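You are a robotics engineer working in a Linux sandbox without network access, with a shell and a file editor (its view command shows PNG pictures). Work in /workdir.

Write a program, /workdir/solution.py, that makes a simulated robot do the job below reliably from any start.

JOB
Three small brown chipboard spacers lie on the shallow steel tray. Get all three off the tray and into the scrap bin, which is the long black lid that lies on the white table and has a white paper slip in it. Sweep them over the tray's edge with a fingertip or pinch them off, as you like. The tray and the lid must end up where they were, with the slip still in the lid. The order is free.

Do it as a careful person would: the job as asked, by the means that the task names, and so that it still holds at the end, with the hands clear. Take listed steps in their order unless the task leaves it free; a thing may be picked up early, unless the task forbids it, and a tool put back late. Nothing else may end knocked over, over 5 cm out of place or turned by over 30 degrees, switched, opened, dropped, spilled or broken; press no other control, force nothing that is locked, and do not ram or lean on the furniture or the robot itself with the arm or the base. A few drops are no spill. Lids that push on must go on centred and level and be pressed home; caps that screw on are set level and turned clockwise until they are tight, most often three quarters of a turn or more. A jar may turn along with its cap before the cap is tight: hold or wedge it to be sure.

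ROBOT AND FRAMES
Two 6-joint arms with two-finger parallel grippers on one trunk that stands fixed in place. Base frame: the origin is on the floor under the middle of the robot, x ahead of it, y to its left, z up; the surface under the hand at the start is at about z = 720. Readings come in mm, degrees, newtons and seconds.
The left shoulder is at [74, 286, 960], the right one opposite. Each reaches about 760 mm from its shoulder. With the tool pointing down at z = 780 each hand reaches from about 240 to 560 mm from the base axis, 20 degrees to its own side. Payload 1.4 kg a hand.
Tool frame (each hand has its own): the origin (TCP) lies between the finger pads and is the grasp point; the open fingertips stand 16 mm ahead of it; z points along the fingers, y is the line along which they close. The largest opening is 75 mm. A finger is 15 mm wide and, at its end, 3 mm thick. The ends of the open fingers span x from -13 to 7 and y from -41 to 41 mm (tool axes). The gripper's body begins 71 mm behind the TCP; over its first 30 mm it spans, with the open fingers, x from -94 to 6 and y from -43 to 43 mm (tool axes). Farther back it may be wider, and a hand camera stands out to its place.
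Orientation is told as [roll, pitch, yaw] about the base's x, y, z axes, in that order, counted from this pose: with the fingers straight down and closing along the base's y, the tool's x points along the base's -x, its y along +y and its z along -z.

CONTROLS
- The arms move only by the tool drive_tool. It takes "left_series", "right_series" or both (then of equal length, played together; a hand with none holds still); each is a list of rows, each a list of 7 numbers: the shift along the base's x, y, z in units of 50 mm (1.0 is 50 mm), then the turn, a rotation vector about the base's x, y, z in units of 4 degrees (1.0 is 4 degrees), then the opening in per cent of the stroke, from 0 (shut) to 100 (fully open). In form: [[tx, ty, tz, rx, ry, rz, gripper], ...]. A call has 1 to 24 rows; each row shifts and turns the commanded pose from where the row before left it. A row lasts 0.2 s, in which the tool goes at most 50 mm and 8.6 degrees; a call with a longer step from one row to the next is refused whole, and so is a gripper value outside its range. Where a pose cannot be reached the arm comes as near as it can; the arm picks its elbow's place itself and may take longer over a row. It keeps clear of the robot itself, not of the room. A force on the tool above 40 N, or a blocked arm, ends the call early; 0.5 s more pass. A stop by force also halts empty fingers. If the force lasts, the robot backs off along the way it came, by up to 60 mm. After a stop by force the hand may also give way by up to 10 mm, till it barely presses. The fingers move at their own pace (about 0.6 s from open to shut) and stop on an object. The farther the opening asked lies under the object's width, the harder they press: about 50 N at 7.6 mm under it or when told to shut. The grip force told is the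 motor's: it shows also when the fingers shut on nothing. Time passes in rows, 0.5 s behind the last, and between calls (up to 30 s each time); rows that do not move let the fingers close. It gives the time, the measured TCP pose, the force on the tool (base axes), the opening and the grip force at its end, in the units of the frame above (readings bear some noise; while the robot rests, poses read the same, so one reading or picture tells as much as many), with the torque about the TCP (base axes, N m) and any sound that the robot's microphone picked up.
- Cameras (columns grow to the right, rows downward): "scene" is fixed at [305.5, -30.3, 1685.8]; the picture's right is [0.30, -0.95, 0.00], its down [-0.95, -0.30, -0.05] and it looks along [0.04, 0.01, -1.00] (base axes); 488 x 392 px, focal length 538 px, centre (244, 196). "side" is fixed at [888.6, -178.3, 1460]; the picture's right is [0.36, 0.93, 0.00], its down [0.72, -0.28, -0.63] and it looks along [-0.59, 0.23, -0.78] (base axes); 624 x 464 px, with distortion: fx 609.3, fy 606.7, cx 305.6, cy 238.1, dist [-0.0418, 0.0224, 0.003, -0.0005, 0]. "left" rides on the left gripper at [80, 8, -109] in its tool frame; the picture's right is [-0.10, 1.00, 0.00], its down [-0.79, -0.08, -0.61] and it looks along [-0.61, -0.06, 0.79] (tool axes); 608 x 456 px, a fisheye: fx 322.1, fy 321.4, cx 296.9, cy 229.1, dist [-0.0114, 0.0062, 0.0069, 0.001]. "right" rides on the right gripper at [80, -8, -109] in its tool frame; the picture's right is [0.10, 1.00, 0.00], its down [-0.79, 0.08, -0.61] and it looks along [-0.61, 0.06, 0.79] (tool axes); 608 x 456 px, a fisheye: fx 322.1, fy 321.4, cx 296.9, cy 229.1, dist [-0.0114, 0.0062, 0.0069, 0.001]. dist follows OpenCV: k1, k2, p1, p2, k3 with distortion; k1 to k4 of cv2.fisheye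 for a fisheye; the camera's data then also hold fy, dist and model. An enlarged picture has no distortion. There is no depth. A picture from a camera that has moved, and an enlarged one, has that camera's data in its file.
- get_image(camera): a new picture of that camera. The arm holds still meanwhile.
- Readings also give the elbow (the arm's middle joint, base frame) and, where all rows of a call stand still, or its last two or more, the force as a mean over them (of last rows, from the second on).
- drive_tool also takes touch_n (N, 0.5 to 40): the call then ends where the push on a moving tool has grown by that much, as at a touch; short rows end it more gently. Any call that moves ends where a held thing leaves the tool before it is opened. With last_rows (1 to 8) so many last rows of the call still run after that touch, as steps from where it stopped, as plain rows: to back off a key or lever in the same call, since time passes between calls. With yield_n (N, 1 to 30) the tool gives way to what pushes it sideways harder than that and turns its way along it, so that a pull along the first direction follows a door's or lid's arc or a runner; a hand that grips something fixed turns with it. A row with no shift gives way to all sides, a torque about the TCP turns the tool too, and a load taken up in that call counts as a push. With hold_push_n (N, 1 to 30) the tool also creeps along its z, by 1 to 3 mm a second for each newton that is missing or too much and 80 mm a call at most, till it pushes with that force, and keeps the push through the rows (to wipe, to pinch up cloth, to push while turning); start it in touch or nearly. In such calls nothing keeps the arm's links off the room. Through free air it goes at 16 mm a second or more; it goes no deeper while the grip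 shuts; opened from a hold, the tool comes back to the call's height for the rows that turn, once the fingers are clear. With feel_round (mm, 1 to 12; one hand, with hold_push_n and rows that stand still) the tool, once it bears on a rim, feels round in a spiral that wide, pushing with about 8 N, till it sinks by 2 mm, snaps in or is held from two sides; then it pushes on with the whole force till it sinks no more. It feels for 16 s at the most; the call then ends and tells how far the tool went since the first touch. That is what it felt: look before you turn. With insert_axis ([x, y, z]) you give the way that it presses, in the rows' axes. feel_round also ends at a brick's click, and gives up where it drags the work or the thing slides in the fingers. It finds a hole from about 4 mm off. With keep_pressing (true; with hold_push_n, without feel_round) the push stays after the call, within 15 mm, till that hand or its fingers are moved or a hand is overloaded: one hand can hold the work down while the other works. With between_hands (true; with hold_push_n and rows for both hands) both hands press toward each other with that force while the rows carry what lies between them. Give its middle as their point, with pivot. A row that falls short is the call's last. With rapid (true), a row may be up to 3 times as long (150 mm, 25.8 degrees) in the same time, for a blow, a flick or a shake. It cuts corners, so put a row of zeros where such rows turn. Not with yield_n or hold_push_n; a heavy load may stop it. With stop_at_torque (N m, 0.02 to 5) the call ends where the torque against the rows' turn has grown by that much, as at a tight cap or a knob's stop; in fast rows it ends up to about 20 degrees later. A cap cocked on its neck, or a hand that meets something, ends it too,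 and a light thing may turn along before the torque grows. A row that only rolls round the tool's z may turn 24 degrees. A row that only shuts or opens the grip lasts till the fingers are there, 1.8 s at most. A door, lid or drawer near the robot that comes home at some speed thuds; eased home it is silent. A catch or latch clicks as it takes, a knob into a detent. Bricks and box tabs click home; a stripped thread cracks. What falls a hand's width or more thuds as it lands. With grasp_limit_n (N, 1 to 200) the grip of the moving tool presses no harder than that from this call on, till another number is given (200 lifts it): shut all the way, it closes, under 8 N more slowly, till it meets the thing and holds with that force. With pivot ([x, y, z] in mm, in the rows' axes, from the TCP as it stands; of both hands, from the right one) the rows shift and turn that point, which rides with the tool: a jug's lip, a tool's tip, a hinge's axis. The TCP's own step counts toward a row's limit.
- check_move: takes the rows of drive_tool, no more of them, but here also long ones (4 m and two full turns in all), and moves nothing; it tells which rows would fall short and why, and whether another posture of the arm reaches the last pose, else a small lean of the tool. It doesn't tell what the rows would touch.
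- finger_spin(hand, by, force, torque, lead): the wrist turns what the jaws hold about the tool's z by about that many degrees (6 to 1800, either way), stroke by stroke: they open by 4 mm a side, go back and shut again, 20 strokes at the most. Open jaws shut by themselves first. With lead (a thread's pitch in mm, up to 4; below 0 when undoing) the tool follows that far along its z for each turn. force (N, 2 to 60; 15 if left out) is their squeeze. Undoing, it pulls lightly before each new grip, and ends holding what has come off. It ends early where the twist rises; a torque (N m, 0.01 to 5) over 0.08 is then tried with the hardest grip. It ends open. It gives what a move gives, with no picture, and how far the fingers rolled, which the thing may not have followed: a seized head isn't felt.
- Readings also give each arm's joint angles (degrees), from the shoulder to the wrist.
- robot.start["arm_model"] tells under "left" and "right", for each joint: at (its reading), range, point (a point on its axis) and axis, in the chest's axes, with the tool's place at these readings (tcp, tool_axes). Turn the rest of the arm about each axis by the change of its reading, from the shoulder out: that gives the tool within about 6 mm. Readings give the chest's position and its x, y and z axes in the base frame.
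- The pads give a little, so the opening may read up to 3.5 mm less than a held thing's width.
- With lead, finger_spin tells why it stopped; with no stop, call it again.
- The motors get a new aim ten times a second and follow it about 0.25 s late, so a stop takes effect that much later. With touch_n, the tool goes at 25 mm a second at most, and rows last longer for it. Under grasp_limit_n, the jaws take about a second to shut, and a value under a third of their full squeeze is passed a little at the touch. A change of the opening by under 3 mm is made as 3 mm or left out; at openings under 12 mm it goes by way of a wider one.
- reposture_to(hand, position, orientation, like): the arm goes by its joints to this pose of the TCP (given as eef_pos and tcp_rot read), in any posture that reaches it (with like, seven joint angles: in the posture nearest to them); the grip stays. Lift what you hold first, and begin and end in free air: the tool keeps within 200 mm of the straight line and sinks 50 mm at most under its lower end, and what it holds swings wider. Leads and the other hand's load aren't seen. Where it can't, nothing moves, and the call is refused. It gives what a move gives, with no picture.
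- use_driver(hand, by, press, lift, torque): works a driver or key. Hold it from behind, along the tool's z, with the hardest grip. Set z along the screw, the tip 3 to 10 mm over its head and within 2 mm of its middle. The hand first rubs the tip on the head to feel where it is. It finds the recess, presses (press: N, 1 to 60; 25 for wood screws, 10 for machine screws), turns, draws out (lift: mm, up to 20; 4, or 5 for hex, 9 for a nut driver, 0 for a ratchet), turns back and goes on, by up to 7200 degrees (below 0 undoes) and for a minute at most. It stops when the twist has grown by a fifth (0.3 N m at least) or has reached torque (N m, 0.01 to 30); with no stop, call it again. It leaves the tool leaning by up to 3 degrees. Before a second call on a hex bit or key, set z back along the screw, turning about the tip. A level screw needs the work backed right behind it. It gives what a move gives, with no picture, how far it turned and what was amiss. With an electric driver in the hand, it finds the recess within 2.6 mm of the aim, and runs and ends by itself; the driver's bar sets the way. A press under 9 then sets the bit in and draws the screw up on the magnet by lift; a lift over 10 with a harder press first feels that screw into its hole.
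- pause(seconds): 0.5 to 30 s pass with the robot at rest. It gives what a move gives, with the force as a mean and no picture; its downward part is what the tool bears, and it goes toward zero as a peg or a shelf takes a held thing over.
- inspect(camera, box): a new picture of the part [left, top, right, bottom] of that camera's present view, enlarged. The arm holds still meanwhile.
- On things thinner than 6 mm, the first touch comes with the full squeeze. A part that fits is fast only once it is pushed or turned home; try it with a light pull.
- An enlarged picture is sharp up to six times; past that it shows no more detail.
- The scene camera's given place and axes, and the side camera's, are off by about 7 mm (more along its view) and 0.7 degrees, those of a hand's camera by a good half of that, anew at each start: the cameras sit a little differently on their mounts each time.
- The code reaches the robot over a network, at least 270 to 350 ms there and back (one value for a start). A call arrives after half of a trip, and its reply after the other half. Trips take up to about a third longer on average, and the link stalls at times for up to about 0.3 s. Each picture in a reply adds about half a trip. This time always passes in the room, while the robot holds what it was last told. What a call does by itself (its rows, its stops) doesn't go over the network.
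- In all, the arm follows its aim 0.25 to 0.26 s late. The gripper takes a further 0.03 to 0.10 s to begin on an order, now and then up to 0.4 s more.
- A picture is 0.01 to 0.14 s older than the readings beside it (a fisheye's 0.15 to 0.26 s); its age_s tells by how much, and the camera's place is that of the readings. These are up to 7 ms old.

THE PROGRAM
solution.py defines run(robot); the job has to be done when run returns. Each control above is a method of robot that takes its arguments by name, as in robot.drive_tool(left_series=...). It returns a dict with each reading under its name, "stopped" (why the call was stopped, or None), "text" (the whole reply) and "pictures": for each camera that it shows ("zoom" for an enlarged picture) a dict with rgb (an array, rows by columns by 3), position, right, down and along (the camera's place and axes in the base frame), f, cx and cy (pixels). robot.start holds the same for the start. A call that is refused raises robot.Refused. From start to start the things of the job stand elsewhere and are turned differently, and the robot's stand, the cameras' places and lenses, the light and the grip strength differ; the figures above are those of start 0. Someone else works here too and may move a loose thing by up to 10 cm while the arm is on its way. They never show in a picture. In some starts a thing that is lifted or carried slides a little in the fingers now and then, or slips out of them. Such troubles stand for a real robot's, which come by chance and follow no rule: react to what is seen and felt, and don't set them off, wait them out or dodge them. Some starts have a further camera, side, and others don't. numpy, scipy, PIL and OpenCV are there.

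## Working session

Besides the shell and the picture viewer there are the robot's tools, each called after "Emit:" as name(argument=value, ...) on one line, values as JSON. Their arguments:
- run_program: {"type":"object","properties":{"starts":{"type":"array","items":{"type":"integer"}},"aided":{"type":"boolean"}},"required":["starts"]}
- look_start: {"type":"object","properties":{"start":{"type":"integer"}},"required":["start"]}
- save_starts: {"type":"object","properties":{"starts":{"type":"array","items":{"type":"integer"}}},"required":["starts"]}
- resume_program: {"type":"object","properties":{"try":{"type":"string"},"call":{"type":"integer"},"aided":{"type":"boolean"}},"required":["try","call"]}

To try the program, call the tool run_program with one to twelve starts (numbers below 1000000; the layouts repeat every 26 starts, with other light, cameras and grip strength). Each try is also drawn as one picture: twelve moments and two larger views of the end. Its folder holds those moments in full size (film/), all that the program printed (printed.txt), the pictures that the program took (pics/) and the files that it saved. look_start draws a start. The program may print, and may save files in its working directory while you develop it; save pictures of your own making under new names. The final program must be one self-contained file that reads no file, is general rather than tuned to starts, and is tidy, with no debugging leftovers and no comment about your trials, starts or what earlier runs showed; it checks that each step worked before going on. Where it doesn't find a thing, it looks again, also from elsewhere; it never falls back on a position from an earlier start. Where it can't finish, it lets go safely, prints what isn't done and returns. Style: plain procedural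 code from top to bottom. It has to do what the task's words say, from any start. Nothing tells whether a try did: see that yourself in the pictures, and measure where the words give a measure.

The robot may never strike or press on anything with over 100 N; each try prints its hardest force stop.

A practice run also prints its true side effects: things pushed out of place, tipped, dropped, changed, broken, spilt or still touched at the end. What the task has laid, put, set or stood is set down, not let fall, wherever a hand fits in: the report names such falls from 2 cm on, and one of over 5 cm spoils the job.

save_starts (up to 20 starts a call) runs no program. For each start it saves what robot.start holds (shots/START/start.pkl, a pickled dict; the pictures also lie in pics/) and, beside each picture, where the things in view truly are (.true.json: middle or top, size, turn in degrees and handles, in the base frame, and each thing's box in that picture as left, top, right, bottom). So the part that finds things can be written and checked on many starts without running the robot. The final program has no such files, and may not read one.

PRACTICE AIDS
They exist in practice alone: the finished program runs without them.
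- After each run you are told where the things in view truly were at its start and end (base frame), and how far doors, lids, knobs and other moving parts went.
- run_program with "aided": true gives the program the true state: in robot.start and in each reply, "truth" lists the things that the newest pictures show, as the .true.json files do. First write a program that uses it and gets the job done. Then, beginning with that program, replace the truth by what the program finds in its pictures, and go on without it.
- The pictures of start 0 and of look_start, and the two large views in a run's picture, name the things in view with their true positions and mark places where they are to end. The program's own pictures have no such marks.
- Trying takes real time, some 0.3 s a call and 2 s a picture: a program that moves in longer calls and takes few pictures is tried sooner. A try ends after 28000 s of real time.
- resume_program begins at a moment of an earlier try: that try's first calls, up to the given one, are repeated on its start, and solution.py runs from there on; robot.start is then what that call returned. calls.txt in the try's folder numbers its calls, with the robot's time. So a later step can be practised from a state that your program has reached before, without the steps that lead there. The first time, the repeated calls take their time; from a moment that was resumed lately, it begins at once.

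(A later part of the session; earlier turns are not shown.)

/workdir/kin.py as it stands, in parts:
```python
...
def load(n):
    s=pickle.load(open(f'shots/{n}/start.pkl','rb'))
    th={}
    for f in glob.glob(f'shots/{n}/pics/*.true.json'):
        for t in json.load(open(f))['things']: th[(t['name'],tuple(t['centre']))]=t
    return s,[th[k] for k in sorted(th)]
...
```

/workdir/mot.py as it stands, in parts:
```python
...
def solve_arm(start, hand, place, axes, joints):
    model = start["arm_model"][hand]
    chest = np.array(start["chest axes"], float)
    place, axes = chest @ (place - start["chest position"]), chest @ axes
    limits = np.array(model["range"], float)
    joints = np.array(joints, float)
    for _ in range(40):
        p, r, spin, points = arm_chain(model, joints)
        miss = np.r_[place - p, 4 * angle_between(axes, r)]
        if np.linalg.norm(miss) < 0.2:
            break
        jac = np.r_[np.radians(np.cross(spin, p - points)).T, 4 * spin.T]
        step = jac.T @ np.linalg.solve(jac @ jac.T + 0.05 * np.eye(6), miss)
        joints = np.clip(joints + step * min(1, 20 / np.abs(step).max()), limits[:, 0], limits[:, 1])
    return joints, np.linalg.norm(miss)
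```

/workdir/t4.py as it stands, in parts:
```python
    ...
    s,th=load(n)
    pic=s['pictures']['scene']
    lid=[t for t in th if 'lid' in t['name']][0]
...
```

View /workdir/view/a.png

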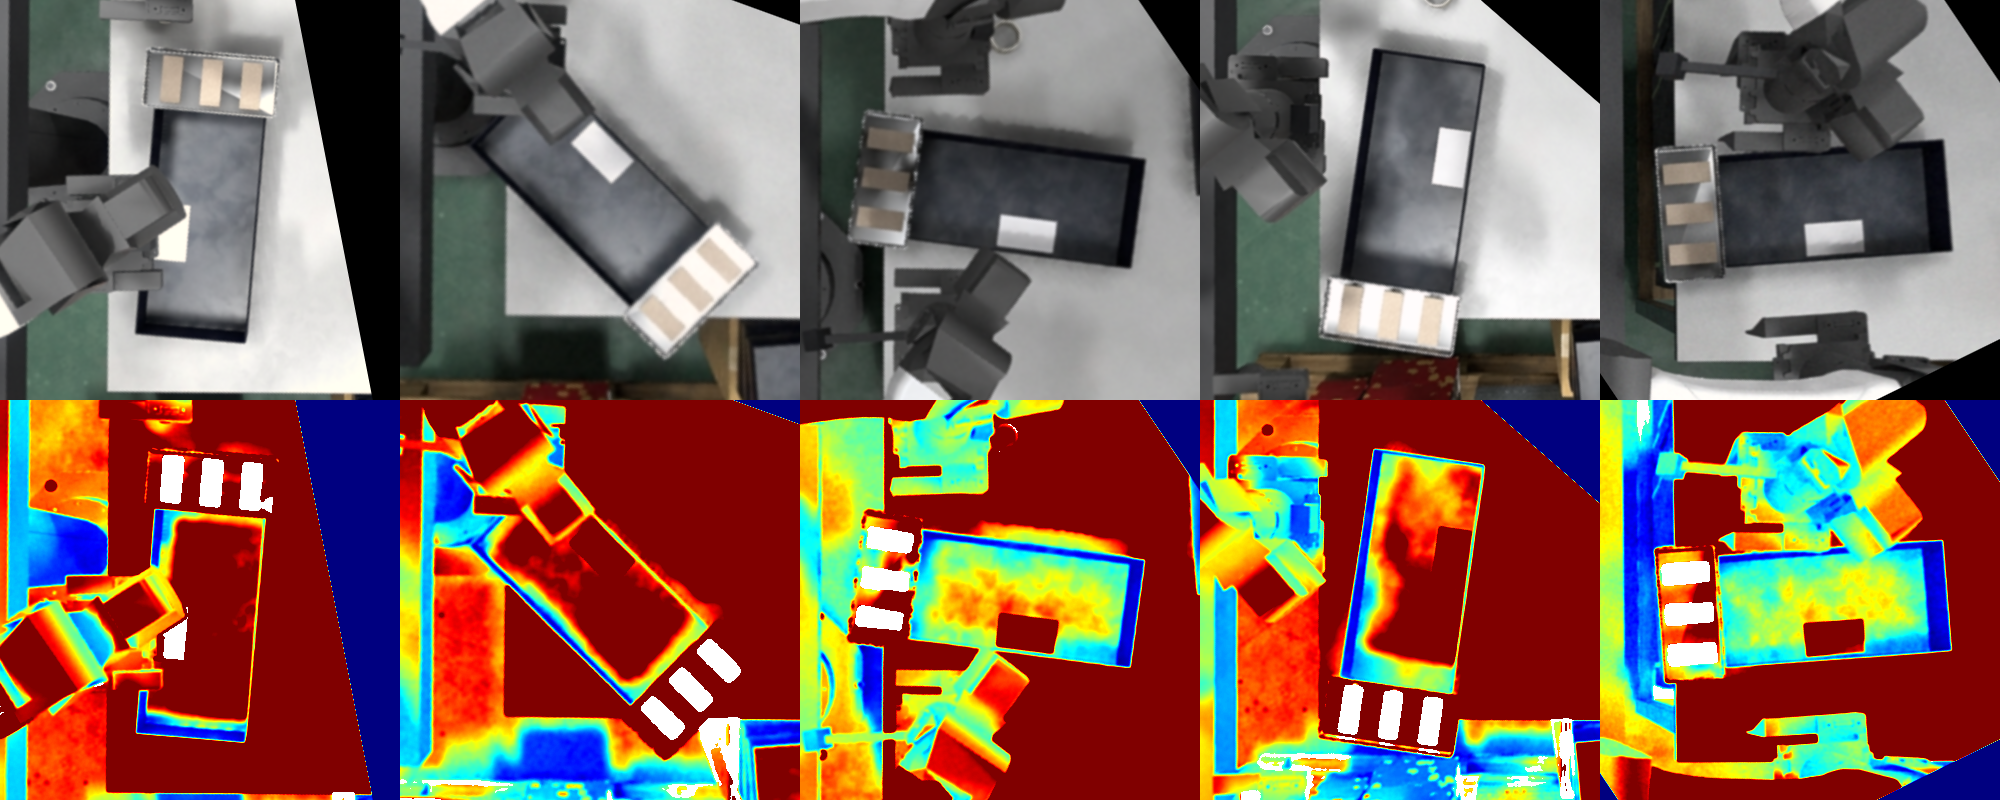

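```bash
cd /workdir; cat > p1_vision.py <<'E'
"""Pinch three chipboard spacers off a steel tray and lay them in the black lid under it.

A fixed camera finds the lid, the tray and the spacers. The hand's own camera then measures
a spacer's whole pose, which also shows how the soft arm really stands. Lengths are in mm,
angles in degrees. A flat thing is a pair (centre, axes): x along its length, z up.
"""
import itertools

import cv2
import numpy as np
from scipy.ndimage import map_coordinates
from scipy.optimize import least_squares
from scipy.spatial.transform import Rotation

SPACER = np.array([70.0, 30.0])
TRAY = np.array([200.0, 90.0])
LID = np.array([430.0, 170.0])
SLIP = np.array([90.0, 50.0])
THICK = 4.0
TABLE_Z = 720.0
LID_FLOOR_Z = TABLE_Z + 4
LID_RIM_Z = TABLE_Z + 56
TRAY_FLOOR_Z = LID_RIM_Z + 4
TRAY_RIM_Z = LID_RIM_Z + 14
WORK_CORNER, WORK_SIZE = np.array([120.0, -640.0]), np.array([760.0, 1280.0])
UP = np.array([0.0, 0.0, 1.0])


# ---------------------------------------------------------------- geometry

def turn(rotvec):
    return Rotation.from_rotvec(np.asarray(rotvec, float), degrees=True).as_matrix()


def turn_between(a, b):
    """The rotation vector that takes the axes b to the axes a."""
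    return Rotation.from_matrix(a @ np.swapaxes(b, -1, -2)).as_rotvec(degrees=True)


def yawed(angle):
    return turn(np.multiply.outer(angle, UP))


def yaw_of(axes):
    return np.degrees(np.arctan2(axes[..., 1, 0], axes[..., 0, 0]))


def wrap(angle, period=360.0):
    return (angle + period / 2) % period - period / 2


def within(thing, size, point, margin=0.0):
    return bool((np.abs((point - thing[0]) @ thing[1])[:2] < size / 2 + margin).all())


def apart(a, b):
    """Distance over the table and turn between two poses of an oblong thing."""
    return np.linalg.norm((a[0] - b[0])[:2]), abs(wrap(yaw_of(a[1]) - yaw_of(b[1]), 180))


def outline(size, spacing):
    """Points round an oblong, and their outward normals."""
    points, normals = [], []
    for across, sign in itertools.product((0, 1), (-1, 1)):
        half = size[1 - across] / 2 - spacing
        side = np.zeros((int(2 * half / spacing) + 1, 3))
        side[:, 1 - across] = np.linspace(-half, half, len(side))
        side[:, across] = sign * size[across] / 2
        points.append(side)
        normals.append(np.tile(sign * np.eye(3)[across], (len(side), 1)))
    return np.vstack(points), np.vstack(normals)


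# ---------------------------------------------------------------- pictures

def project(pic, points):
    q = points - pic["position"]
    x, y, z = q @ pic["right"], q @ pic["down"], q @ pic["along"]
    if pic.get("model") == "fisheye":
        r = np.hypot(x, y) + 1e-9
        t = np.arctan2(r, z)
        s = t * np.polyval([*pic["dist"][::-1], 1], t * t) / r
        x, y = x * s, y * s
    else:
        z = np.maximum(z, 1.0)
        x, y = x / z, y / z
        if pic.get("dist") is not None:
            k1, k2, p1, p2, k3 = pic["dist"]
            r2 = x * x + y * y
            s = np.polyval([k3, k2, k1, 1], np.minimum(r2, 1.0))
            x, y = (x * s + 2 * p1 * x * y + p2 * (r2 + 2 * x * x),
                    y * s + p1 * (r2 + 2 * y * y) + 2 * p2 * x * y)
    return np.stack([pic["f"] * x + pic["cx"], pic.get("fy", pic["f"]) * y + pic["cy"]], -1)


def onto_level(pic, point, z):
    """Where the camera's line of sight through a point meets the height z."""
    ray = point - pic["position"]
    return pic["position"] + ray * (z - pic["position"][2]) / ray[2]


def tint_of(pic):
    rgb = pic["rgb"].astype(np.float32)
    top, low = rgb.max(2), rgb.min(2)
    grey = (top < 250) & (low > 70) & (top - low < 0.2 * top)
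    if grey.sum() < 500:
        return np.ones(3, np.float32)
    return np.median(rgb[grey] / rgb[grey].mean(1, keepdims=True), 0)


def develop(pic, tint):
    """Adds a colour image free of the camera's cast, and its log brightness (0 is white)."""
    colour = np.minimum(pic["rgb"].astype(np.float32) / tint, 255 / tint.max())
    grey = cv2.GaussianBlur(colour.mean(2), (0, 0), 0.5)
    return dict(pic, colour=cv2.GaussianBlur(colour, (0, 0), 0.8),
                light=np.log(np.clip(grey / max(np.percentile(grey, 92), 1), 0.1, 1.3)))


def sample(pic, layer, points):
    """A layer of the picture at a table of points; NaN outside the picture."""
    uv = project(pic, points).astype(np.float32)
    return cv2.remap(pic[layer], uv[..., 0], uv[..., 1], cv2.INTER_LINEAR, borderValue=(np.nan,) * 3)


def top_view(pic, layer, corner, size, z, step):
    x, y = np.meshgrid(*(np.arange(0, s, step) + c for s, c in zip(size, corner)))
    return sample(pic, layer, np.stack([x, y, np.full_like(x, z)], -1))


def stencil(size, angle, step, reach):
    """For each cell of a square grid, how far it lies outside a turned oblong."""
    line = np.arange(-int(reach / step), int(reach / step) + 1) * step
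    cells = np.stack(np.meshgrid(line, line), -1) @ yawed(angle)[:2, :2]
    return (np.abs(cells) - size / 2).max(-1)


def is_brown(rgb, least=0.085, most=0.36):
    r, g, b = rgb[..., 0], rgb[..., 1], rgb[..., 2]
    warmth = (r - b) / (r + 1)
    hue = (g - b) / np.maximum(r - b, 1)
    return (warmth > least) & (warmth < most) & (hue > 0.15) & (hue < 0.8) & (r > 45)


# ---------------------------------------------------------------- finding things

def find_spacers(pic, corner, size, z, step=2.0):
    """Brown oblongs of a spacer's size at the height z, also where they touch each other."""
    view = top_view(pic, "colour", corner, size, z, step)
    mask = cv2.morphologyEx(is_brown(view).astype(np.uint8), cv2.MORPH_OPEN, np.ones((3, 3), np.uint8))
    count, labels, stats, _ = cv2.connectedComponentsWithStats(mask)
    area = SPACER.prod() / step**2
    angles = np.arange(0.0, 180.0, 4.0)
    shapes = [stencil(SPACER, angle, step, 46) for angle in angles]
    found = []
    for label in range(1, count):
        left, top, width, height, cells = stats[label]
        if not 0.55 * area < cells < 3.8 * area or not is_brown(np.median(view[labels == label], 0), 0.1, 0.28):
            continue
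        blob = (labels == label)[top:top + height, left:left + width].astype(np.float32)
        while blob.sum() > 0.5 * area:
            scores = np.array([cv2.filter2D(blob, -1, np.clip(0.5 - shape / 4, 0, 1) * 1.3 - 0.3 * (shape < 6),
                                            borderType=cv2.BORDER_CONSTANT) for shape in shapes]) / area
            k, row, col = np.unravel_index(scores.argmax(), scores.shape)
            if scores[k, row, col] < 0.6:
                break
            found.append((np.array([*(corner + step * np.array([left + col, top + row])), z]), yawed(angles[k])))
            cv2.fillConvexPoly(blob, cv2.boxPoints(((col, row), SPACER / step + 1, angles[k])).round().astype(int), 0)
    return found


def fit_spacer(pic, spacer, tilt_doubt=20.0):
    """The whole pose of a spacer's top face from its four edges, or None if they aren't there."""
    centre, axes = spacer
    points, normals = outline(SPACER, 2.5)
    tangents = np.cross(normals, UP)
    for reach in (6.0, 3.5, 1.5, 1.0):
        world = centre + points @ axes.T
        uv = project(pic, world)
        tangent = project(pic, world + tangents @ axes.T) - uv
        across = tangent[:, ::-1] * [1, -1] / np.linalg.norm(tangent, axis=1, keepdims=True)
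        scale = ((project(pic, world + normals @ axes.T) - uv) * across).sum(1)
        across *= np.sign(scale)[:, None]
        span = max(reach * np.abs(scale).mean(), 2.0) + 1.5
        offsets = np.arange(-span, span, 0.25)
        at = uv[:, None] + across[:, None] * offsets[:, None]
        profile = np.stack([map_coordinates(pic["colour"][..., c], [at[..., 1], at[..., 0]], order=1)
                            for c in range(3)], -1)
        slope = profile[:, 6:] - profile[:, :-6]
        strength = np.abs(slope.mean(-1)) + 3 * np.maximum(slope[..., 2] - slope[..., 0], 0)
        peak = strength > np.maximum(10, 0.35 * strength.max(1, keepdims=True))
        peak[:, 1:-1] &= (strength[:, 1:-1] >= strength[:, 2:]) & (strength[:, 1:-1] > strength[:, :-2])
        peak[:, [0, -1]] = False
        good = peak.any(1) & is_brown(profile[:, 0], 0.06)
        if good.mean() < 0.3:
            return None
        edge = uv + across * offsets[3:-3][peak.argmax(1)][:, None]

        def misfit(change):
            c, r = centre + change[:3], turn(change[3:]) @ axes
            gaps = ((project(pic, c + points @ r.T) - edge) * across).sum(1)[good]
            return np.r_[gaps, np.degrees(np.cross(r[:, 2], spacer[1][:, 2])) / tilt_doubt]

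        fit = least_squares(misfit, np.zeros(6), loss="soft_l1" if reach > 2 else "cauchy", f_scale=0.5)
        centre, axes = centre + fit.x[:3], turn(fit.x[3:]) @ axes
    on_edge = np.zeros(len(points), bool)
    on_edge[good] = np.abs(fit.fun[:-3]) < 1.0
    sides = sorted(on_edge[normals @ n > 0.5].mean() for n in np.unique(normals, axis=0))
    if on_edge.mean() < 0.5 or sides[1] < 0.3:
        return None
    return centre, axes


def lid_score(pic, centres, axes, probe):
    """How much of the lid's dark silhouette the picture shows at each of these poses."""
    points, normals = outline(LID, 10.0)
    world, out = centres[:, None] + points @ axes.swapaxes(1, 2), normals @ axes.swapaxes(1, 2)
    wall_faces_camera = ((pic["position"] - world) * out).sum(-1) > 0
    world[..., 2] = np.where(wall_faces_camera, TABLE_Z, LID_RIM_Z)
    inside, outside = sample(pic, "light", world - probe * out), sample(pic, "light", world + probe * out)
    return np.nan_to_num(np.clip(outside - inside, 0, 1.5) / 1.5 * (inside < -0.6)).mean(1)


def tray_score(pic, centres, axes, probe):
    """How much of the tray's rim the picture shows at each of these poses, all sides alike."""
    points, normals = outline(TRAY, 6.0)
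    world, out = centres[:, None] + points @ axes.swapaxes(1, 2), normals @ axes.swapaxes(1, 2)
    across = np.array([sample(pic, "light", world + (k * probe - 1) * out) for k in (-1, -0.5, 0, 0.5, 1)])
    edge = np.nan_to_num(np.clip(np.ptp(across, axis=0) / 0.6, 0, 1) * np.clip(across.max(0) + 1.8, 0, 1))
    sides = np.array([edge[:, normals @ n > 0.5].mean(1) for n in np.unique(normals, axis=0)])
    return np.sqrt(sides + 0.01).mean(0) ** 2


def settle(pic, score, thing, reach, swing, step=5.0):
    """The best pose near the given one, within reach (along, across) and swing, and its score."""
    centre, axes = thing
    for step, fine in ((step, step / 2), (step / 4, step / 8)):
        ranges = [np.arange(-(r // s), r // s + 1) * s for r, s in zip((*reach, swing), (step, step, fine))]
        grid = np.array(list(itertools.product(*ranges)))
        centres, turned = centre + grid[:, :2] @ axes[:, :2].T, axes @ yawed(grid[:, 2])
        scores = np.concatenate([score(pic, centres[k:k + 2000], turned[k:k + 2000], max(0.8 * step, 2.5))
                                 for k in range(0, len(grid), 2000)])
        centre, axes = centres[scores.argmax()], turned[scores.argmax()]
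        reach, swing = np.minimum(reach, step), min(swing, fine)
    return (centre, axes), scores.max()


def find_slip(pic, lid):
    """The white slip on the lid's floor, or None."""
    step = 2.0
    half = LID / 2 - 4
    u, v = np.meshgrid(np.arange(-half[0], half[0], step), np.arange(-half[1], half[1], step))
    floor = lid[0] + np.stack([u, v, np.full_like(u, LID_FLOOR_Z - lid[0][2])], -1) @ lid[1].T
    light = np.nan_to_num(sample(pic, "light", floor), nan=-2.3)
    white = (light > max(np.median(light) + 0.45, -0.5)) & ~is_brown(sample(pic, "colour", floor))
    white = cv2.morphologyEx(white.astype(np.uint8), cv2.MORPH_OPEN, np.ones((7, 7), np.uint8))
    for blob in cv2.findContours(white, cv2.RETR_EXTERNAL, cv2.CHAIN_APPROX_NONE)[0]:
        middle, (long, short), angle = cv2.minAreaRect(blob)
        if long < short:
            long, short, angle = short, long, angle + 90
        if (abs(long * step - SLIP[0]) < 12 and 18 < short * step < SLIP[1] + 10
                and cv2.contourArea(blob) > 0.85 * long * short):
            return floor[int(middle[1]), int(middle[0])], lid[1] @ yawed(angle)
    return None


def find_lid(pic, spacers):
    """The dark oblong of the lid's size that holds the slip or lies under the spacers, or None."""
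    step = 5.0
    view = top_view(pic, "light", WORK_CORNER, WORK_SIZE, (TABLE_Z + LID_RIM_Z) / 2, step)
    view = np.nan_to_num(view, nan=-1.0)
    angles = np.arange(0.0, 180.0, 3.0)
    scores = []
    for angle in angles:
        shape = stencil(LID, angle, step, 260)
        wall, around = (shape > -12) & (shape < 0), (shape > 10) & (shape < 25)
        scores.append(cv2.filter2D(view, -1, around / around.sum() - wall / wall.sum(),
                                   borderType=cv2.BORDER_REPLICATE))
    best, which = np.max(scores, 0), np.argmax(scores, 0)
    choices = []
    for _ in range(4):
        row, col = np.unravel_index(best.argmax(), best.shape)
        guess = np.array([*(WORK_CORNER + step * np.array([col, row])), LID_RIM_Z]), yawed(angles[which[row, col]])
        cv2.circle(best, (int(col), int(row)), 10, -9.0, -1)
        lid, score = settle(pic, lid_score, guess, (30, 15), 5)
        signs = (find_slip(pic, lid) is not None) + any(within(lid, LID, s[0], 20) for s in spacers)
        if score > 0.2 and signs:
            choices.append((score + 0.1 * signs, lid))
    return max(choices, key=lambda choice: choice[0])[1] if choices else None


def find_tray(pic, lid):
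    """The tray, which lies across the lid's rim, or None."""
    guess = np.array([*lid[0][:2], TRAY_RIM_Z]), lid[1] @ yawed(90.0)
    tray, score = settle(pic, tray_score, guess, (20, LID[0] / 2), 20)
    print("   tray score", round(score, 2))  #DBG
    return tray if score > 0.4 else None


def read_scene(pic):
    """The lid, tray and slip, the spacers in the lid (done) and the others (todo); or None."""
    spacers = find_spacers(pic, WORK_CORNER, WORK_SIZE, TRAY_FLOOR_Z + THICK)
    lid = find_lid(pic, spacers)
    tray = find_tray(pic, lid) if lid else None
    if tray is None:
        return None
    scene = {"lid": lid, "tray": tray, "slip": find_slip(pic, lid), "todo": [], "done": []}
    for centre, axes in spacers:
        in_lid = onto_level(pic, centre, LID_FLOOR_Z + THICK)
        if within(tray, TRAY, centre, 4):
            scene["todo"].append((centre, axes))
        elif within(lid, LID, in_lid):
            scene["done"].append((in_lid, axes))
        else:
            scene["todo"].append((onto_level(pic, centre, TABLE_Z + THICK), axes))
    return scene
E
cat > t5.py <<'E'
import sys,time
exec(open('p1_vision.py').read().replace('print("   tray score", round(score, 2))','print("ts",round(score,2),end=" ")'))
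from kin import load
np.set_printoptions(precision=0,suppress=True,linewidth=200)
cam=sys.argv[1]
for n in (map(int,sys.argv[2:]) if sys.argv[2:] else range(26)):
    s,th=load(n)
    pic=s['pictures'][cam];pic=develop(pic,tint_of(pic))
    t0=time.time();print(n,end=' ');sc=read_scene(pic)
    if sc is None: print('NONE');continue
    sp=np.array([t['centre'] for t in th if 'chip' in t['name']]);lid=[t for t in th if 'lid' in t['name']][0]
    errs=[(x[0]-sp[np.linalg.norm(sp-x[0],axis=1).argmin()])[:2] for x in sc['todo']]
    e=(sc['tray'][0]-sp[1])[:2]
    print('tray',e,round(wrap(yaw_of(sc['tray'][1])-lid['yaw'],180),1),'| lid',(sc['lid'][0]-lid['centre'])[:2]-e,round(wrap(yaw_of(sc['lid'][1])-lid['yaw']-90,180),1),round(float(lid_score(pic,sc['lid'][0][None],sc['lid'][1][None],2.5)[0]),2),'| slip',sc['slip'] is not None,'| sp',*[x-e for x in errs],len(sc['done']),round(time.time()-t0,1))
E
python3 t5.py scene
```

```text
0 Traceback (most recent call last):
  File "/workdir/t5.py", line 9, in <module>
    t0=time.time();print(n,end=' ');sc=read_scene(pic)
                                       ~~~~~~~~~~^^^^^
  File "<string>", line 301, in read_scene
  File "<string>", line 167, in find_spacers
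cv2.error: OpenCV(4.12.0) :-1: error: (-5:Bad argument) in function 'boxPoints'
> Overload resolution failed:
>  - Can't parse ''box' center point'. Sequence item with index 0 has a wrong type
>  - Can't parse ''box' center point'. Sequence item with index 0 has a wrong type
```

```bash
cd /workdir; python3 - <<'E'
s=open('p1_vision.py').read()
s=s.replace("""            cv2.fillConvexPoly(blob, cv2.boxPoints(((col, row), SPACER / step + 1, angles[k])).round().astype(int), 0)
""","""            corners = cv2.boxPoints(((float(col), float(row)), SPACER / step + 1, angles[k]))
            cv2.fillConvexPoly(blob, corners.round().astype(np.int32), 0)
""")
open('p1_vision.py','w').write(s)
E
python3 t5.py scene
```

```text
0 ts 0.9 tray [5. 3.] -0.4 | lid [-2. -7.] -0.4 0.47 | slip False | sp [-1. -0.] [ 0. -1.] [-2. -1.] 0 0.6
1 ts 0.93 tray [14.  7.] 0.5 | lid [1. 4.] -0.1 0.47 | slip True | sp [-2. -0.] [0. 1.] [1. 1.] 0 0.6
2 ts 0.71 tray [ -1. -15.] 0.2 | lid [ 1. -2.] 0.2 0.43 | slip True | sp [-1.  0.] [-0.  2.] [-2.  3.] 0 0.6
3 ts 0.63 tray [-10.  -8.] -1.4 | lid [-5. -4.] -0.8 0.47 | slip True | sp [0. 1.] [3. 1.] [ 3. -1.] 0 0.6
4 ts 0.27 NONE
5 ts 0.9 tray [-8.  3.] -0.9 | lid [1. 1.] -0.3 0.45 | slip True | sp [ 1. -1.] [1. 0.] [3. 1.] 0 0.6
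6 ts 0.92 tray [16.  1.] 0.1 | lid [5. 6.] 0.1 0.47 | slip False | sp [ 1. -1.] [ 1. -2.] [ 1. -2.] [118. 291.] 0 0.6
7 NONE
8 ts 0.99 tray [ 8. -2.] 1.0 | lid [ 2. -2.] 0.4 0.72 | slip True | sp [2. 1.] [3. 2.] [4. 1.] [ 21. 298.] 0 0.6
9 ts 0.8 tray [ -1. -11.] -0.3 | lid [-4. -2.] -0.2 0.41 | slip False | sp [-2. -1.] [-2. -0.] [-2. -0.] 0 0.6
10 ts 0.83 tray [2. 0.] -0.3 | lid [-1. -7.] -0.2 0.45 | slip False | sp [ 1. -4.] [ 1. -3.] [-1. -1.] 0 0.6
11 ts 0.91 tray [-12.   1.] 1.0 | lid [-1.  2.] 1.0 0.71 | slip True | sp [-1. -0.] [-1. -2.] [-1. -1.] 0 0.6
12 ts 0.82 tray [-4. 12.] 0.7 | lid [-4. -0.] 1.4 0.44 | slip False | sp [-2. -3.] [-2. -3.] [-3. -3.] 0 0.6
13 ts 0.38 NONE
14 ts 0.83 tray [-5. 15.] -1.2 | lid [6. 0.] 0.0 0.57 | slip True | sp [ 4. -1.] [3. 0.] [ 4. -1.] [234. 378.] 0 0.7
15 ts 0.91 tray [ 5. 10.] -0.8 | lid [ 5. -3.] -0.1 0.61 | slip False | sp [-0. -2.] [ 2. -2.] [ 2. -0.] 0 0.6
16 ts 0.68 tray [-7. -5.] -0.8 | lid [-4. -9.] -1.4 0.44 | slip True | sp [-3. -3.] [-2. -2.] [-3. -2.] [167. 653.] [-40. 721.] 0 0.6
17 ts 0.86 tray [7. 1.] 0.7 | lid [-2.  2.] 0.1 0.49 | slip True | sp [-1.  1.] [-1. -0.] [-1.  2.] 0 0.6
18 ts 0.84 tray [-0. -9.] 0.1 | lid [-1.  1.] 0.1 0.51 | slip True | sp [-2.  1.] [ 0. -1.] [0. 0.] 0 0.6
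19 ts 0.99 tray [12. -9.] 1.2 | lid [-2. -3.] 0.6 0.45 | slip True | sp [ 1. -3.] [ 1. -2.] [ 1. -2.] 0 0.5
20 ts 0.96 tray [-5. -1.] 0.2 | lid [-0. -6.] 0.2 0.72 | slip True | sp [0. 0.] [ 2. -2.] [ 2. -1.] 0 0.5
21 ts 0.89 tray [-2. -0.] 1.2 | lid [3. 2.] 0.6 0.51 | slip True | sp [ 3. -2.] [ 3. -2.] [ 3. -4.] 0 0.6
22 ts 0.97 tray [-6.  6.] 0.6 | lid [10. -1.] 0.6 0.52 | slip False | sp [ 3. -1.] [ 3. -1.] [4. 1.] [280. 389.] [340. 393.] 0 0.6
23 ts 1.0 tray [3. 6.] -0.0 | lid [ 7. -0.] -0.6 0.58 | slip True | sp [-1. -1.] [1. 1.] [1. 2.] 0 0.6
24 ts 0.7 tray [-1. -6.] -1.9 | lid [0. 3.] -0.6 0.69 | slip True | sp [-4.  1.] [-2.  3.] [-3.  5.] 0 0.6
25 ts 0.76 tray [ 8. -7.] -2.1 | lid [  5. -17.] -0.2 0.41 | slip True | sp [ 0. -3.] [ 0. -4.] [ 2. -8.] 0 0.6
```

```bash
cd /workdir; cat > t6.py <<'E'
import sys,time
src=open('p1_vision.py').read().replace("        if score > 0.2 and signs:","        print('  cand',guess[0],lid[0],yaw_of(lid[1]),score,signs,best.max())\n        if score > 0.2 and signs:")
exec(src)
from kin import load
np.set_printoptions(precision=0,suppress=True,linewidth=200)
for n in map(int,sys.argv[1:]):
    s,th=load(n)
    pic=s['pictures']['scene'];pic=develop(pic,tint_of(pic))
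    lid=[t for t in th if 'lid' in t['name']][0];print(n,lid['centre'],lid['yaw']+90)
    sc=read_scene(pic)
E
python3 t6.py 4 7 13 16
```

```text
4 [403.0, -126.0, 748.0] 70.0
  cand [505. 400. 776.] [481. 419. 776.] 0.0 0.37584487 1 0.9390054
  cand [575. 400. 776.] [576. 419. 776.] 0.0 0.37611932 1 0.8749345
  cand [ 360. -215.  776.] [ 361. -219.  776.] 69.625 0.35918906 1 0.8403364
  cand [455. 405. 776.] [434. 419. 776.] 0.0 0.38004798 1 0.79840773
   tray score 0.27
7 [377.0, 127.0, 748.0] 258.0
  cand [ 165. -290.  776.] [ 171. -282.  776.] 89.99999999999999 0.37611705 0 0.6373756
  cand [ 165. -365.  776.] [ 171. -352.  776.] 89.37499999999999 0.35583934 0 0.6089131
  cand [ 165. -235.  776.] [ 171. -260.  776.] 89.99999999999999 0.34180132 0 0.600725
  cand [ 165. -150.  776.] [ 171. -161.  776.] 89.99999999999999 0.29772153 0 0.56607825
13 [422.0, 218.0, 748.0] 44.0
  cand [865. 500. 776.] [858. 501. 776.] 0.625 0.37779117 0 1.1135845
  cand [800. 500. 776.] [790. 500. 776.] 0.625 0.34569263 0 0.96491396
  cand [745. 500. 776.] [770. 500. 776.] 0.625 0.33303356 0 0.82664025
  cand [690. 500. 776.] [681. 499. 776.] 0.625 0.30289322 1 0.7529841
   tray score 0.38
16 [478.0, 3.0, 748.0] 221.0
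  cand [535.  50. 776.] [535.  46. 776.] 40.25 0.38545746 1 0.98982096
  cand [470.  -5. 776.] [467. -11. 776.] 39.625 0.4390541 2 0.876026
  cand [425. 410. 776.] [436. 424. 776.] -0.625 0.38804263 0 0.8559542
  cand [550. 410. 776.] [554. 422. 776.] -0.625 0.368736 0 0.82555383
   tray score 0.68
```

```bash
cd /workdir; python3 - <<'E'
s=open('p1_vision.py').read()
a=s.index('def lid_score');b=s.index('def tray_score')
s=s[:a]+'''def lid_score(pic, centres, axes, probe, tray=None):
    """How much of the lid's dark silhouette the picture shows at each of these poses."""
    points, normals = outline(LID, 10.0)
    world, out = centres[:, None] + points @ axes.swapaxes(1, 2), normals @ axes.swapaxes(1, 2)
    covered = np.zeros(world.shape[:2], bool)
    if tray:
        covered = (np.abs((world - tray[0]) @ tray[1][:, :2]) < TRAY / 2 + 8).all(-1)
    wall_faces_camera = ((pic["position"] - world) * out).sum(-1) > 0
    world[..., 2] = np.where(wall_faces_camera, TABLE_Z, LID_RIM_Z)
    inside = np.minimum(sample(pic, "light", world - probe * out), sample(pic, "light", world - out))
    rise = sample(pic, "light", world + (probe + 1) * out) - inside
    edge = np.where(covered, 0.5, np.nan_to_num(np.clip(rise / 1.2, 0, 1) * np.clip(-2 * inside, 0, 1), nan=0.25))
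    one, other = (edge[:, sign * normals[:, 1] > 0.5].mean(1) for sign in (1, -1))
    return 0.75 * np.sqrt(one * other) + 0.25 * edge[:, normals[:, 1] == 0].mean(1)


'''+s[b:]
a=s.index('def find_lid')
s=s[:a]+'''def lid_guesses(pic):
    """A few places where a dark strip of the lid's width runs between lighter ground."""
    step = 5.0
    view = top_view(pic, "light", WORK_CORNER, WORK_SIZE, (TABLE_Z + LID_RIM_Z) / 2, step)
    view = np.nan_to_num(view, nan=-1.0)
    angles = np.arange(0.0, 360.0, 3.0)
    sides = []
    for angle in angles:
        along, across = np.moveaxis(square_grid(angle, step, 200), -1, 0)
        wall, beside = ((np.abs(along) < 150) & (np.abs(across - LID[1] / 2 - k) < 7) for k in (-6, 17))
        sides.append(cv2.filter2D(view, -1, beside / beside.sum() - wall / wall.sum(),
                                  borderType=cv2.BORDER_REPLICATE))
    both = np.minimum(*np.split(np.array(sides), 2))
    best, which = both.max(0), both.argmax(0)
    guesses = []
    for _ in range(3):
        row, col = np.unravel_index(best.argmax(), best.shape)
        centre = np.array([*(WORK_CORNER + step * np.array([col, row])), LID_RIM_Z])
        guesses.append((centre, yawed(angles[which[row, col]])))
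        cv2.circle(best, (int(col), int(row)), int(150 / step), -9.0, -1)
    return guesses


def find_lid_and_tray(pic):
    """The lid with the tray across it, its x pointing away from the tray; or None."""
    choices = []
    for guess in lid_guesses(pic):
        lid, score = settle(pic, lid_score, guess, (0, 20), 5)
        if score < 0.2:
            continue
        across = np.array([*lid[0][:2], TRAY_RIM_Z]), lid[1] @ yawed(90.0)
        tray, rim = settle(pic, tray_score, across, (20, 290), 15)
        lid, walls = settle(pic, partial(lid_score, tray=tray), lid, (200, 5), 2.5)
        if (lid[0] - tray[0]) @ lid[1][:, 0] < 0:
            lid = lid[0], lid[1] @ yawed(180.0)
        print("   lid/tray", lid[0], round(walls, 2), round(rim, 2))  #DBG
        if rim > 0.45 and walls > 0.35 and within(lid, LID, tray[0]):
            choices.append((walls + rim + 0.3 * (find_slip(pic, lid) is not None), lid, tray))
    return max(choices, key=lambda choice: choice[0])[1:] if choices else None


def lies_on_table(pic, spacer):
    points, normals = outline(SPACER, 5.0)
    around = sample(pic, "light", spacer[0] + (points + 12 * normals)[None] @ spacer[1].T)
    return (around > -0.5).mean() > 0.55


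def sort_spacers(pic, spacers, lid, tray):
    """Parts the spacers into those still to be moved and those in the lid, each at its height."""
    todo, done, stray = [], [], []
    for centre, axes in spacers:
        on_tray, in_lid, on_table = (onto_level(pic, centre, z + THICK) for z in (TRAY_FLOOR_Z, LID_FLOOR_Z, TABLE_Z))
        if within(tray, TRAY, on_tray, 4):
            todo.append((on_tray, axes))
        elif within(lid, LID, in_lid):
            done.append((in_lid, axes))
        elif within(lid, LID, on_table, 200) and lies_on_table(pic, (on_table, axes)):
            stray.append((on_table, axes))
    return todo + stray[:max(COUNT - len(todo) - len(done), 0)], done


def read_scene(pic):
    """What a fixed camera shows: lid, tray, slip, spacers to move (todo) and in the lid (done)."""
    pair = find_lid_and_tray(pic)
    if pair is None:
        return None
    lid, tray = pair
    spacers = find_spacers(pic, lid[0][:2] - 420, (840, 840), (TRAY_FLOOR_Z + LID_FLOOR_Z) / 2)
    todo, done = sort_spacers(pic, spacers, lid, tray)
    return {"lid": lid, "tray": tray, "slip": find_slip(pic, lid), "todo": todo, "done": done}
'''
a=s.index('def stencil');b=s.index('def is_brown')
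s=s[:a]+'''def square_grid(angle, step, reach):
    """The cells of a square grid round the origin, told in axes turned by the angle."""
    line = np.arange(-int(reach / step), int(reach / step) + 1) * step
    return np.stack(np.meshgrid(line, line), -1) @ yawed(angle)[:2, :2]


'''+s[b:]
s=s.replace("shapes = [stencil(SPACER, angle, step, 46) for angle in angles]","shapes = [(np.abs(square_grid(angle, step, 46)) - SPACER / 2).max(-1) for angle in angles]")
s=s.replace("import itertools\n","import itertools\nfrom functools import partial\n").replace("SPACER = np","COUNT = 3\nSPACER = np")
open('p1_vision.py','w').write(s)
s=open('t5.py').read()
s=s.replace('''.replace('print("   tray score", round(score, 2))','print("ts",round(score,2),end=" ")')''','''.replace('print("   lid/tray", lid[0], round(walls, 2), round(rim, 2))','print(f"({walls:.2f} {rim:.2f})",end="")')''')
s=s.replace(",round(float(lid_score(pic,sc['lid'][0][None],sc['lid'][1][None],2.5)[0]),2)","")
open('t5.py','w').write(s)
E
python3 t5.py scene; python3 t5.py side
```

```text
0 NONE
1 (0.65 0.93)(0.65 0.93)tray [14.  8.] -0.0 | lid [-0. -6.] 0.0 | slip False | sp [-2. -2.] [-2.  0.] [1. 0.] 0 0.8
2 (0.59 0.71)(0.36 0.49)(0.59 0.70)tray [ -1. -16.] 0.7 | lid [ 2. -3.] 0.1 | slip True | sp [-1.  3.] [1. 0.] [-1.  3.] 0 1.0
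3 (0.45 0.41)(0.33 0.32)NONE
4 (0.44 0.46)(0.47 0.91)tray [-15. -15.] -0.5 | lid [0. 5.] -1.8 | slip True | sp [-0.  2.] [0. 2.] [-0.  1.] 0 0.8
5 (0.61 0.91)tray [-8.  3.] 1.1 | lid [1. 3.] -0.1 | slip True | sp [-2.  2.] [-0.  1.] [2. 2.] 0 0.6
6 (0.63 0.91)tray [17.  0.] 0.2 | lid [3. 3.] 0.2 | slip False | sp [-1. -0.] [-1. -0.] [-1. -1.] 0 0.6
7 (0.63 0.93)(0.29 0.30)tray [-2.  1.] -0.8 | lid [ 4. -5.] -0.8 | slip False | sp [ 3. -3.] [ 3. -1.] [ 4. -1.] 0 0.8
8 (0.37 0.45)(0.86 0.99)(0.36 0.41)tray [ 8. -1.] 1.0 | lid [ 2. -2.] 0.4 | slip True | sp [1. 2.] [2. 2.] [2. 1.] 0 1.0
9 (0.47 0.39)(0.33 0.30)NONE
10 (0.62 0.82)tray [ 2. -1.] -0.9 | lid [-1. -6.] -0.2 | slip False | sp [ 1. -2.] [ 1. -1.] [-1.  0.] 0 0.6
11 (0.83 0.91)(0.29 0.44)(0.64 0.44)tray [-12.   1.] 1.6 | lid [-1.  3.] 0.4 | slip True | sp [-3. -1.] [-0. -1.] [0. 0.] 0 1.0
12 NONE
13 (0.47 0.38)(0.46 0.38)(0.55 0.83)tray [ 6. 10.] 1.6 | lid [9. 3.] 1.0 | slip True | sp [4. 1.] [6. 3.] [5. 2.] 0 1.2
14 (0.48 0.35)(0.74 0.84)(0.73 0.84)tray [-6. 15.] -0.6 | lid [8. 1.] 0.0 | slip True | sp [ 5. -1.] [4. 0.] [ 5. -0.] 0 1.2
15 (0.76 0.91)(0.76 0.91)(0.34 0.38)tray [5. 8.] -0.2 | lid [6. 0.] -0.2 | slip False | sp [ 1. -0.] [1. 2.] [3. 2.] 0 1.1
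16 (0.33 0.33)(0.52 0.68)(0.39 0.47)tray [-7. -5.] -1.4 | lid [-7. -5.] -3.2 | slip True | sp [-4. -2.] [-2. -1.] [-1. -2.] 0 1.1
17 (0.67 0.85)(0.32 0.23)(0.67 0.85)tray [7. 2.] 0.2 | lid [-3.  2.] 0.2 | slip True | sp [-2. -2.] [-0. -1.] [-1.  0.] 0 1.0
18 (0.71 0.84)(0.53 0.41)(0.74 0.83)tray [ -1. -10.] 0.6 | lid [-5.  1.] 0.6 | slip True | sp [-1.  2.] [ 1. -0.] [-0.  1.] 0 1.3
19 (0.62 0.99)(0.47 0.50)(0.61 0.99)tray [ 12. -10.] 1.2 | lid [-0. -4.] 0.6 | slip True | sp [ 1. -2.] [1. 0.] [1. 2.] 0 1.1
20 (0.87 0.96)(0.61 0.38)(0.87 0.96)tray [-5. -1.] 0.2 | lid [-1. -6.] -0.4 | slip True | sp [1. 0.] [ 1. -2.] [ 3. -1.] 0 1.2
21 (0.65 0.90)(0.65 0.91)tray [-2. -1.] 1.2 | lid [3. 4.] 0.6 | slip True | sp [ 3. -1.] [ 3. -2.] [ 3. -2.] 0 1.0
22 (0.63 0.97)(0.51 0.44)tray [-5.  6.] 0.5 | lid [11. -1.] 0.5 | slip False | sp [ 4. -2.] [ 1. -0.] [ 4. -0.] 0 0.9
23 (0.76 1.00)(0.59 0.43)tray [4. 9.] -0.6 | lid [ 6. -2.] -0.6 | slip True | sp [-3. -4.] [-2. -2.] [ 0. -1.] 0 0.9
24 (0.86 0.69)(0.67 0.38)(0.86 0.71)tray [-2. -6.] -1.8 | lid [1. 3.] -0.5 | slip True | sp [-4.  2.] [-2.  4.] [-3.  4.] 0 1.0
25 (0.37 0.32)(0.50 0.77)tray [ 9. -8.] -2.0 | lid [-6.  8.] -0.1 | slip True | sp [-0. -3.] [-0. -3.] [  2. -10.] 0 0.8
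0 (0.77 0.97)(0.77 0.97)(0.59 0.39)tray [-2. -1.] -0.5 | lid [-9.  6.] -0.5 | slip True | sp [-10.   2.] [-7.  1.] [-6.  1.] 0 1.3
1 (0.65 0.88)(0.44 0.43)(0.66 0.88)tray [ 4. -6.] 0.1 | lid [-3.  4.] 0.1 | slip True | sp [-3. -0.] [-4.  1.] [-3.  0.] 0 1.2
2 (0.75 0.92)(0.70 0.92)tray [-6.  0.] -0.0 | lid [ 2. -3.] 0.0 | slip False | sp 0 0.9
3 (0.31 0.37)(0.60 0.60)tray [5. 1.] -2.8 | lid [-4. -3.] -0.9 | slip False | sp [ 3. -2.] [ 2. -1.] [ 2. -1.] 0 0.9
4 (0.71 0.85)(0.53 0.42)(0.70 0.85)tray [-0.  0.] -1.2 | lid [ -6. -10.] -0.6 | slip True | sp 0 1.1
5 (0.80 0.85)(0.67 0.49)(0.81 0.85)tray [-1. -3.] -0.4 | lid [-10.   3.] -0.4 | slip True | sp [-10.   3.] [-6.  2.] [-10.   2.] 0 1.2
6 (0.70 0.85)(0.54 0.40)(0.72 0.87)tray [ 1. -3.] 0.0 | lid [-11. -10.] 0.6 | slip True | sp [-4. -2.] [-5. -5.] [-7. -4.] 0 1.2
7 (0.61 0.90)(0.61 0.91)(0.53 0.45)tray [ 8. -4.] -0.2 | lid [-5. -2.] -0.2 | slip True | sp [-8.  3.] [-8.  3.] [-6.  3.] 0 1.3
8 (0.76 0.82)(0.76 0.82)tray [ 7. -7.] 0.7 | lid [-10.   2.] 0.1 | slip False | sp [-12.   1.] [-11.  -0.] [-12.   1.] 0 0.9
9 (0.58 0.73)(0.58 0.73)(0.45 0.35)tray [10. -6.] -0.3 | lid [-9. -1.] -0.2 | slip True | sp [-3. -0.] [-2.  2.] [-2.  1.] 0 1.2
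10 (0.84 0.90)tray [3. 1.] -0.6 | lid [-14.   4.] 0.0 | slip True | sp [-13.   0.] [-12.  -1.] [-14.  -1.] 0 0.7
11 (0.60 0.93)(0.48 0.46)(0.61 0.94)tray [ -4. -13.] 0.1 | lid [-7. 10.] -0.5 | slip False | sp [-5.  9.] [-6.  9.] [-5.  7.] 0 1.3
12 (0.74 0.75)(0.64 0.29)(0.73 0.76)tray [10.  0.] -0.6 | lid [12.  5.] 0.6 | slip True | sp [ 1. -2.] [ 0. -3.] [ 1. -2.] 0 1.2
13 (0.72 0.93)(0.70 0.96)tray [-2. -7.] 1.1 | lid [3. 1.] 0.5 | slip False | sp [0. 0.] [ 0. -1.] [-0. -1.] 0 0.9
14 (0.55 0.55)(0.51 0.45)tray [ 1. -6.] 0.5 | lid [-5.  1.] -0.8 | slip True | sp [-1.  1.] [-1.  1.] [-1.  0.] 0 0.9
15 (0.66 0.79)(0.41 0.42)(0.52 0.43)tray [1. 1.] 0.5 | lid [-2.  1.] -0.1 | slip False | sp [2. 1.] [-1.  1.] [-1.  2.] 0 1.3
16 (0.72 0.75)(0.73 0.75)tray [3. 3.] -1.4 | lid [-4.  1.] -0.8 | slip True | sp [-4.  0.] [-4.  2.] [-2.  2.] 0 1.0
17 (0.53 0.81)(0.40 0.31)tray [ 3. -1.] 0.1 | lid [ 2. -2.] -0.5 | slip True | sp [-0.  3.] [2. 2.] [-0.  4.] 0 1.0
18 (0.63 0.74)(0.53 0.43)tray [-3.  2.] 0.1 | lid [-0. -1.] 0.8 | slip False | sp [0. 2.] [ 1. -1.] [-1.  1.] 0 0.9
19 (0.44 0.41)(0.53 0.67)(0.47 0.48)tray [ 6. -8.] -0.6 | lid [-7. -2.] 0.0 | slip True | sp [-8. -1.] [-7. -0.] [-6. -1.] 0 1.2
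20 (0.72 0.90)(0.72 0.90)tray [ 6. -5.] -0.3 | lid [-9.  4.] 0.4 | slip True | sp 0 0.9
21 (0.73 0.94)(0.74 0.94)tray [-14.   2.] 1.5 | lid [ 0. -3.] 0.2 | slip False | sp [-2.  0.] [ 5. -1.] [5. 0.] 0 1.0
22 (0.59 0.82)(0.59 0.83)(0.53 0.48)tray [1. 6.] -0.6 | lid [-9. -4.] 0.6 | slip False | sp [ 2. -7.] [ 1. -6.] [ -1. -10.] 0 1.3
23 (0.71 0.70)(0.71 0.70)(0.59 0.57)tray [-2.  0.] -0.8 | lid [ 1. -3.] -0.1 | slip True | sp [ 2. -2.] [ 2. -1.] [ 1. -2.] 0 1.2
24 NONE
25 (0.65 0.88)(0.65 0.88)(0.52 0.44)tray [-3.  1.] -0.1 | lid [-2.  5.] -0.1 | slip False | sp [ 1. -1.] [-2.  3.] [-0.  0.] 0 1.2
```

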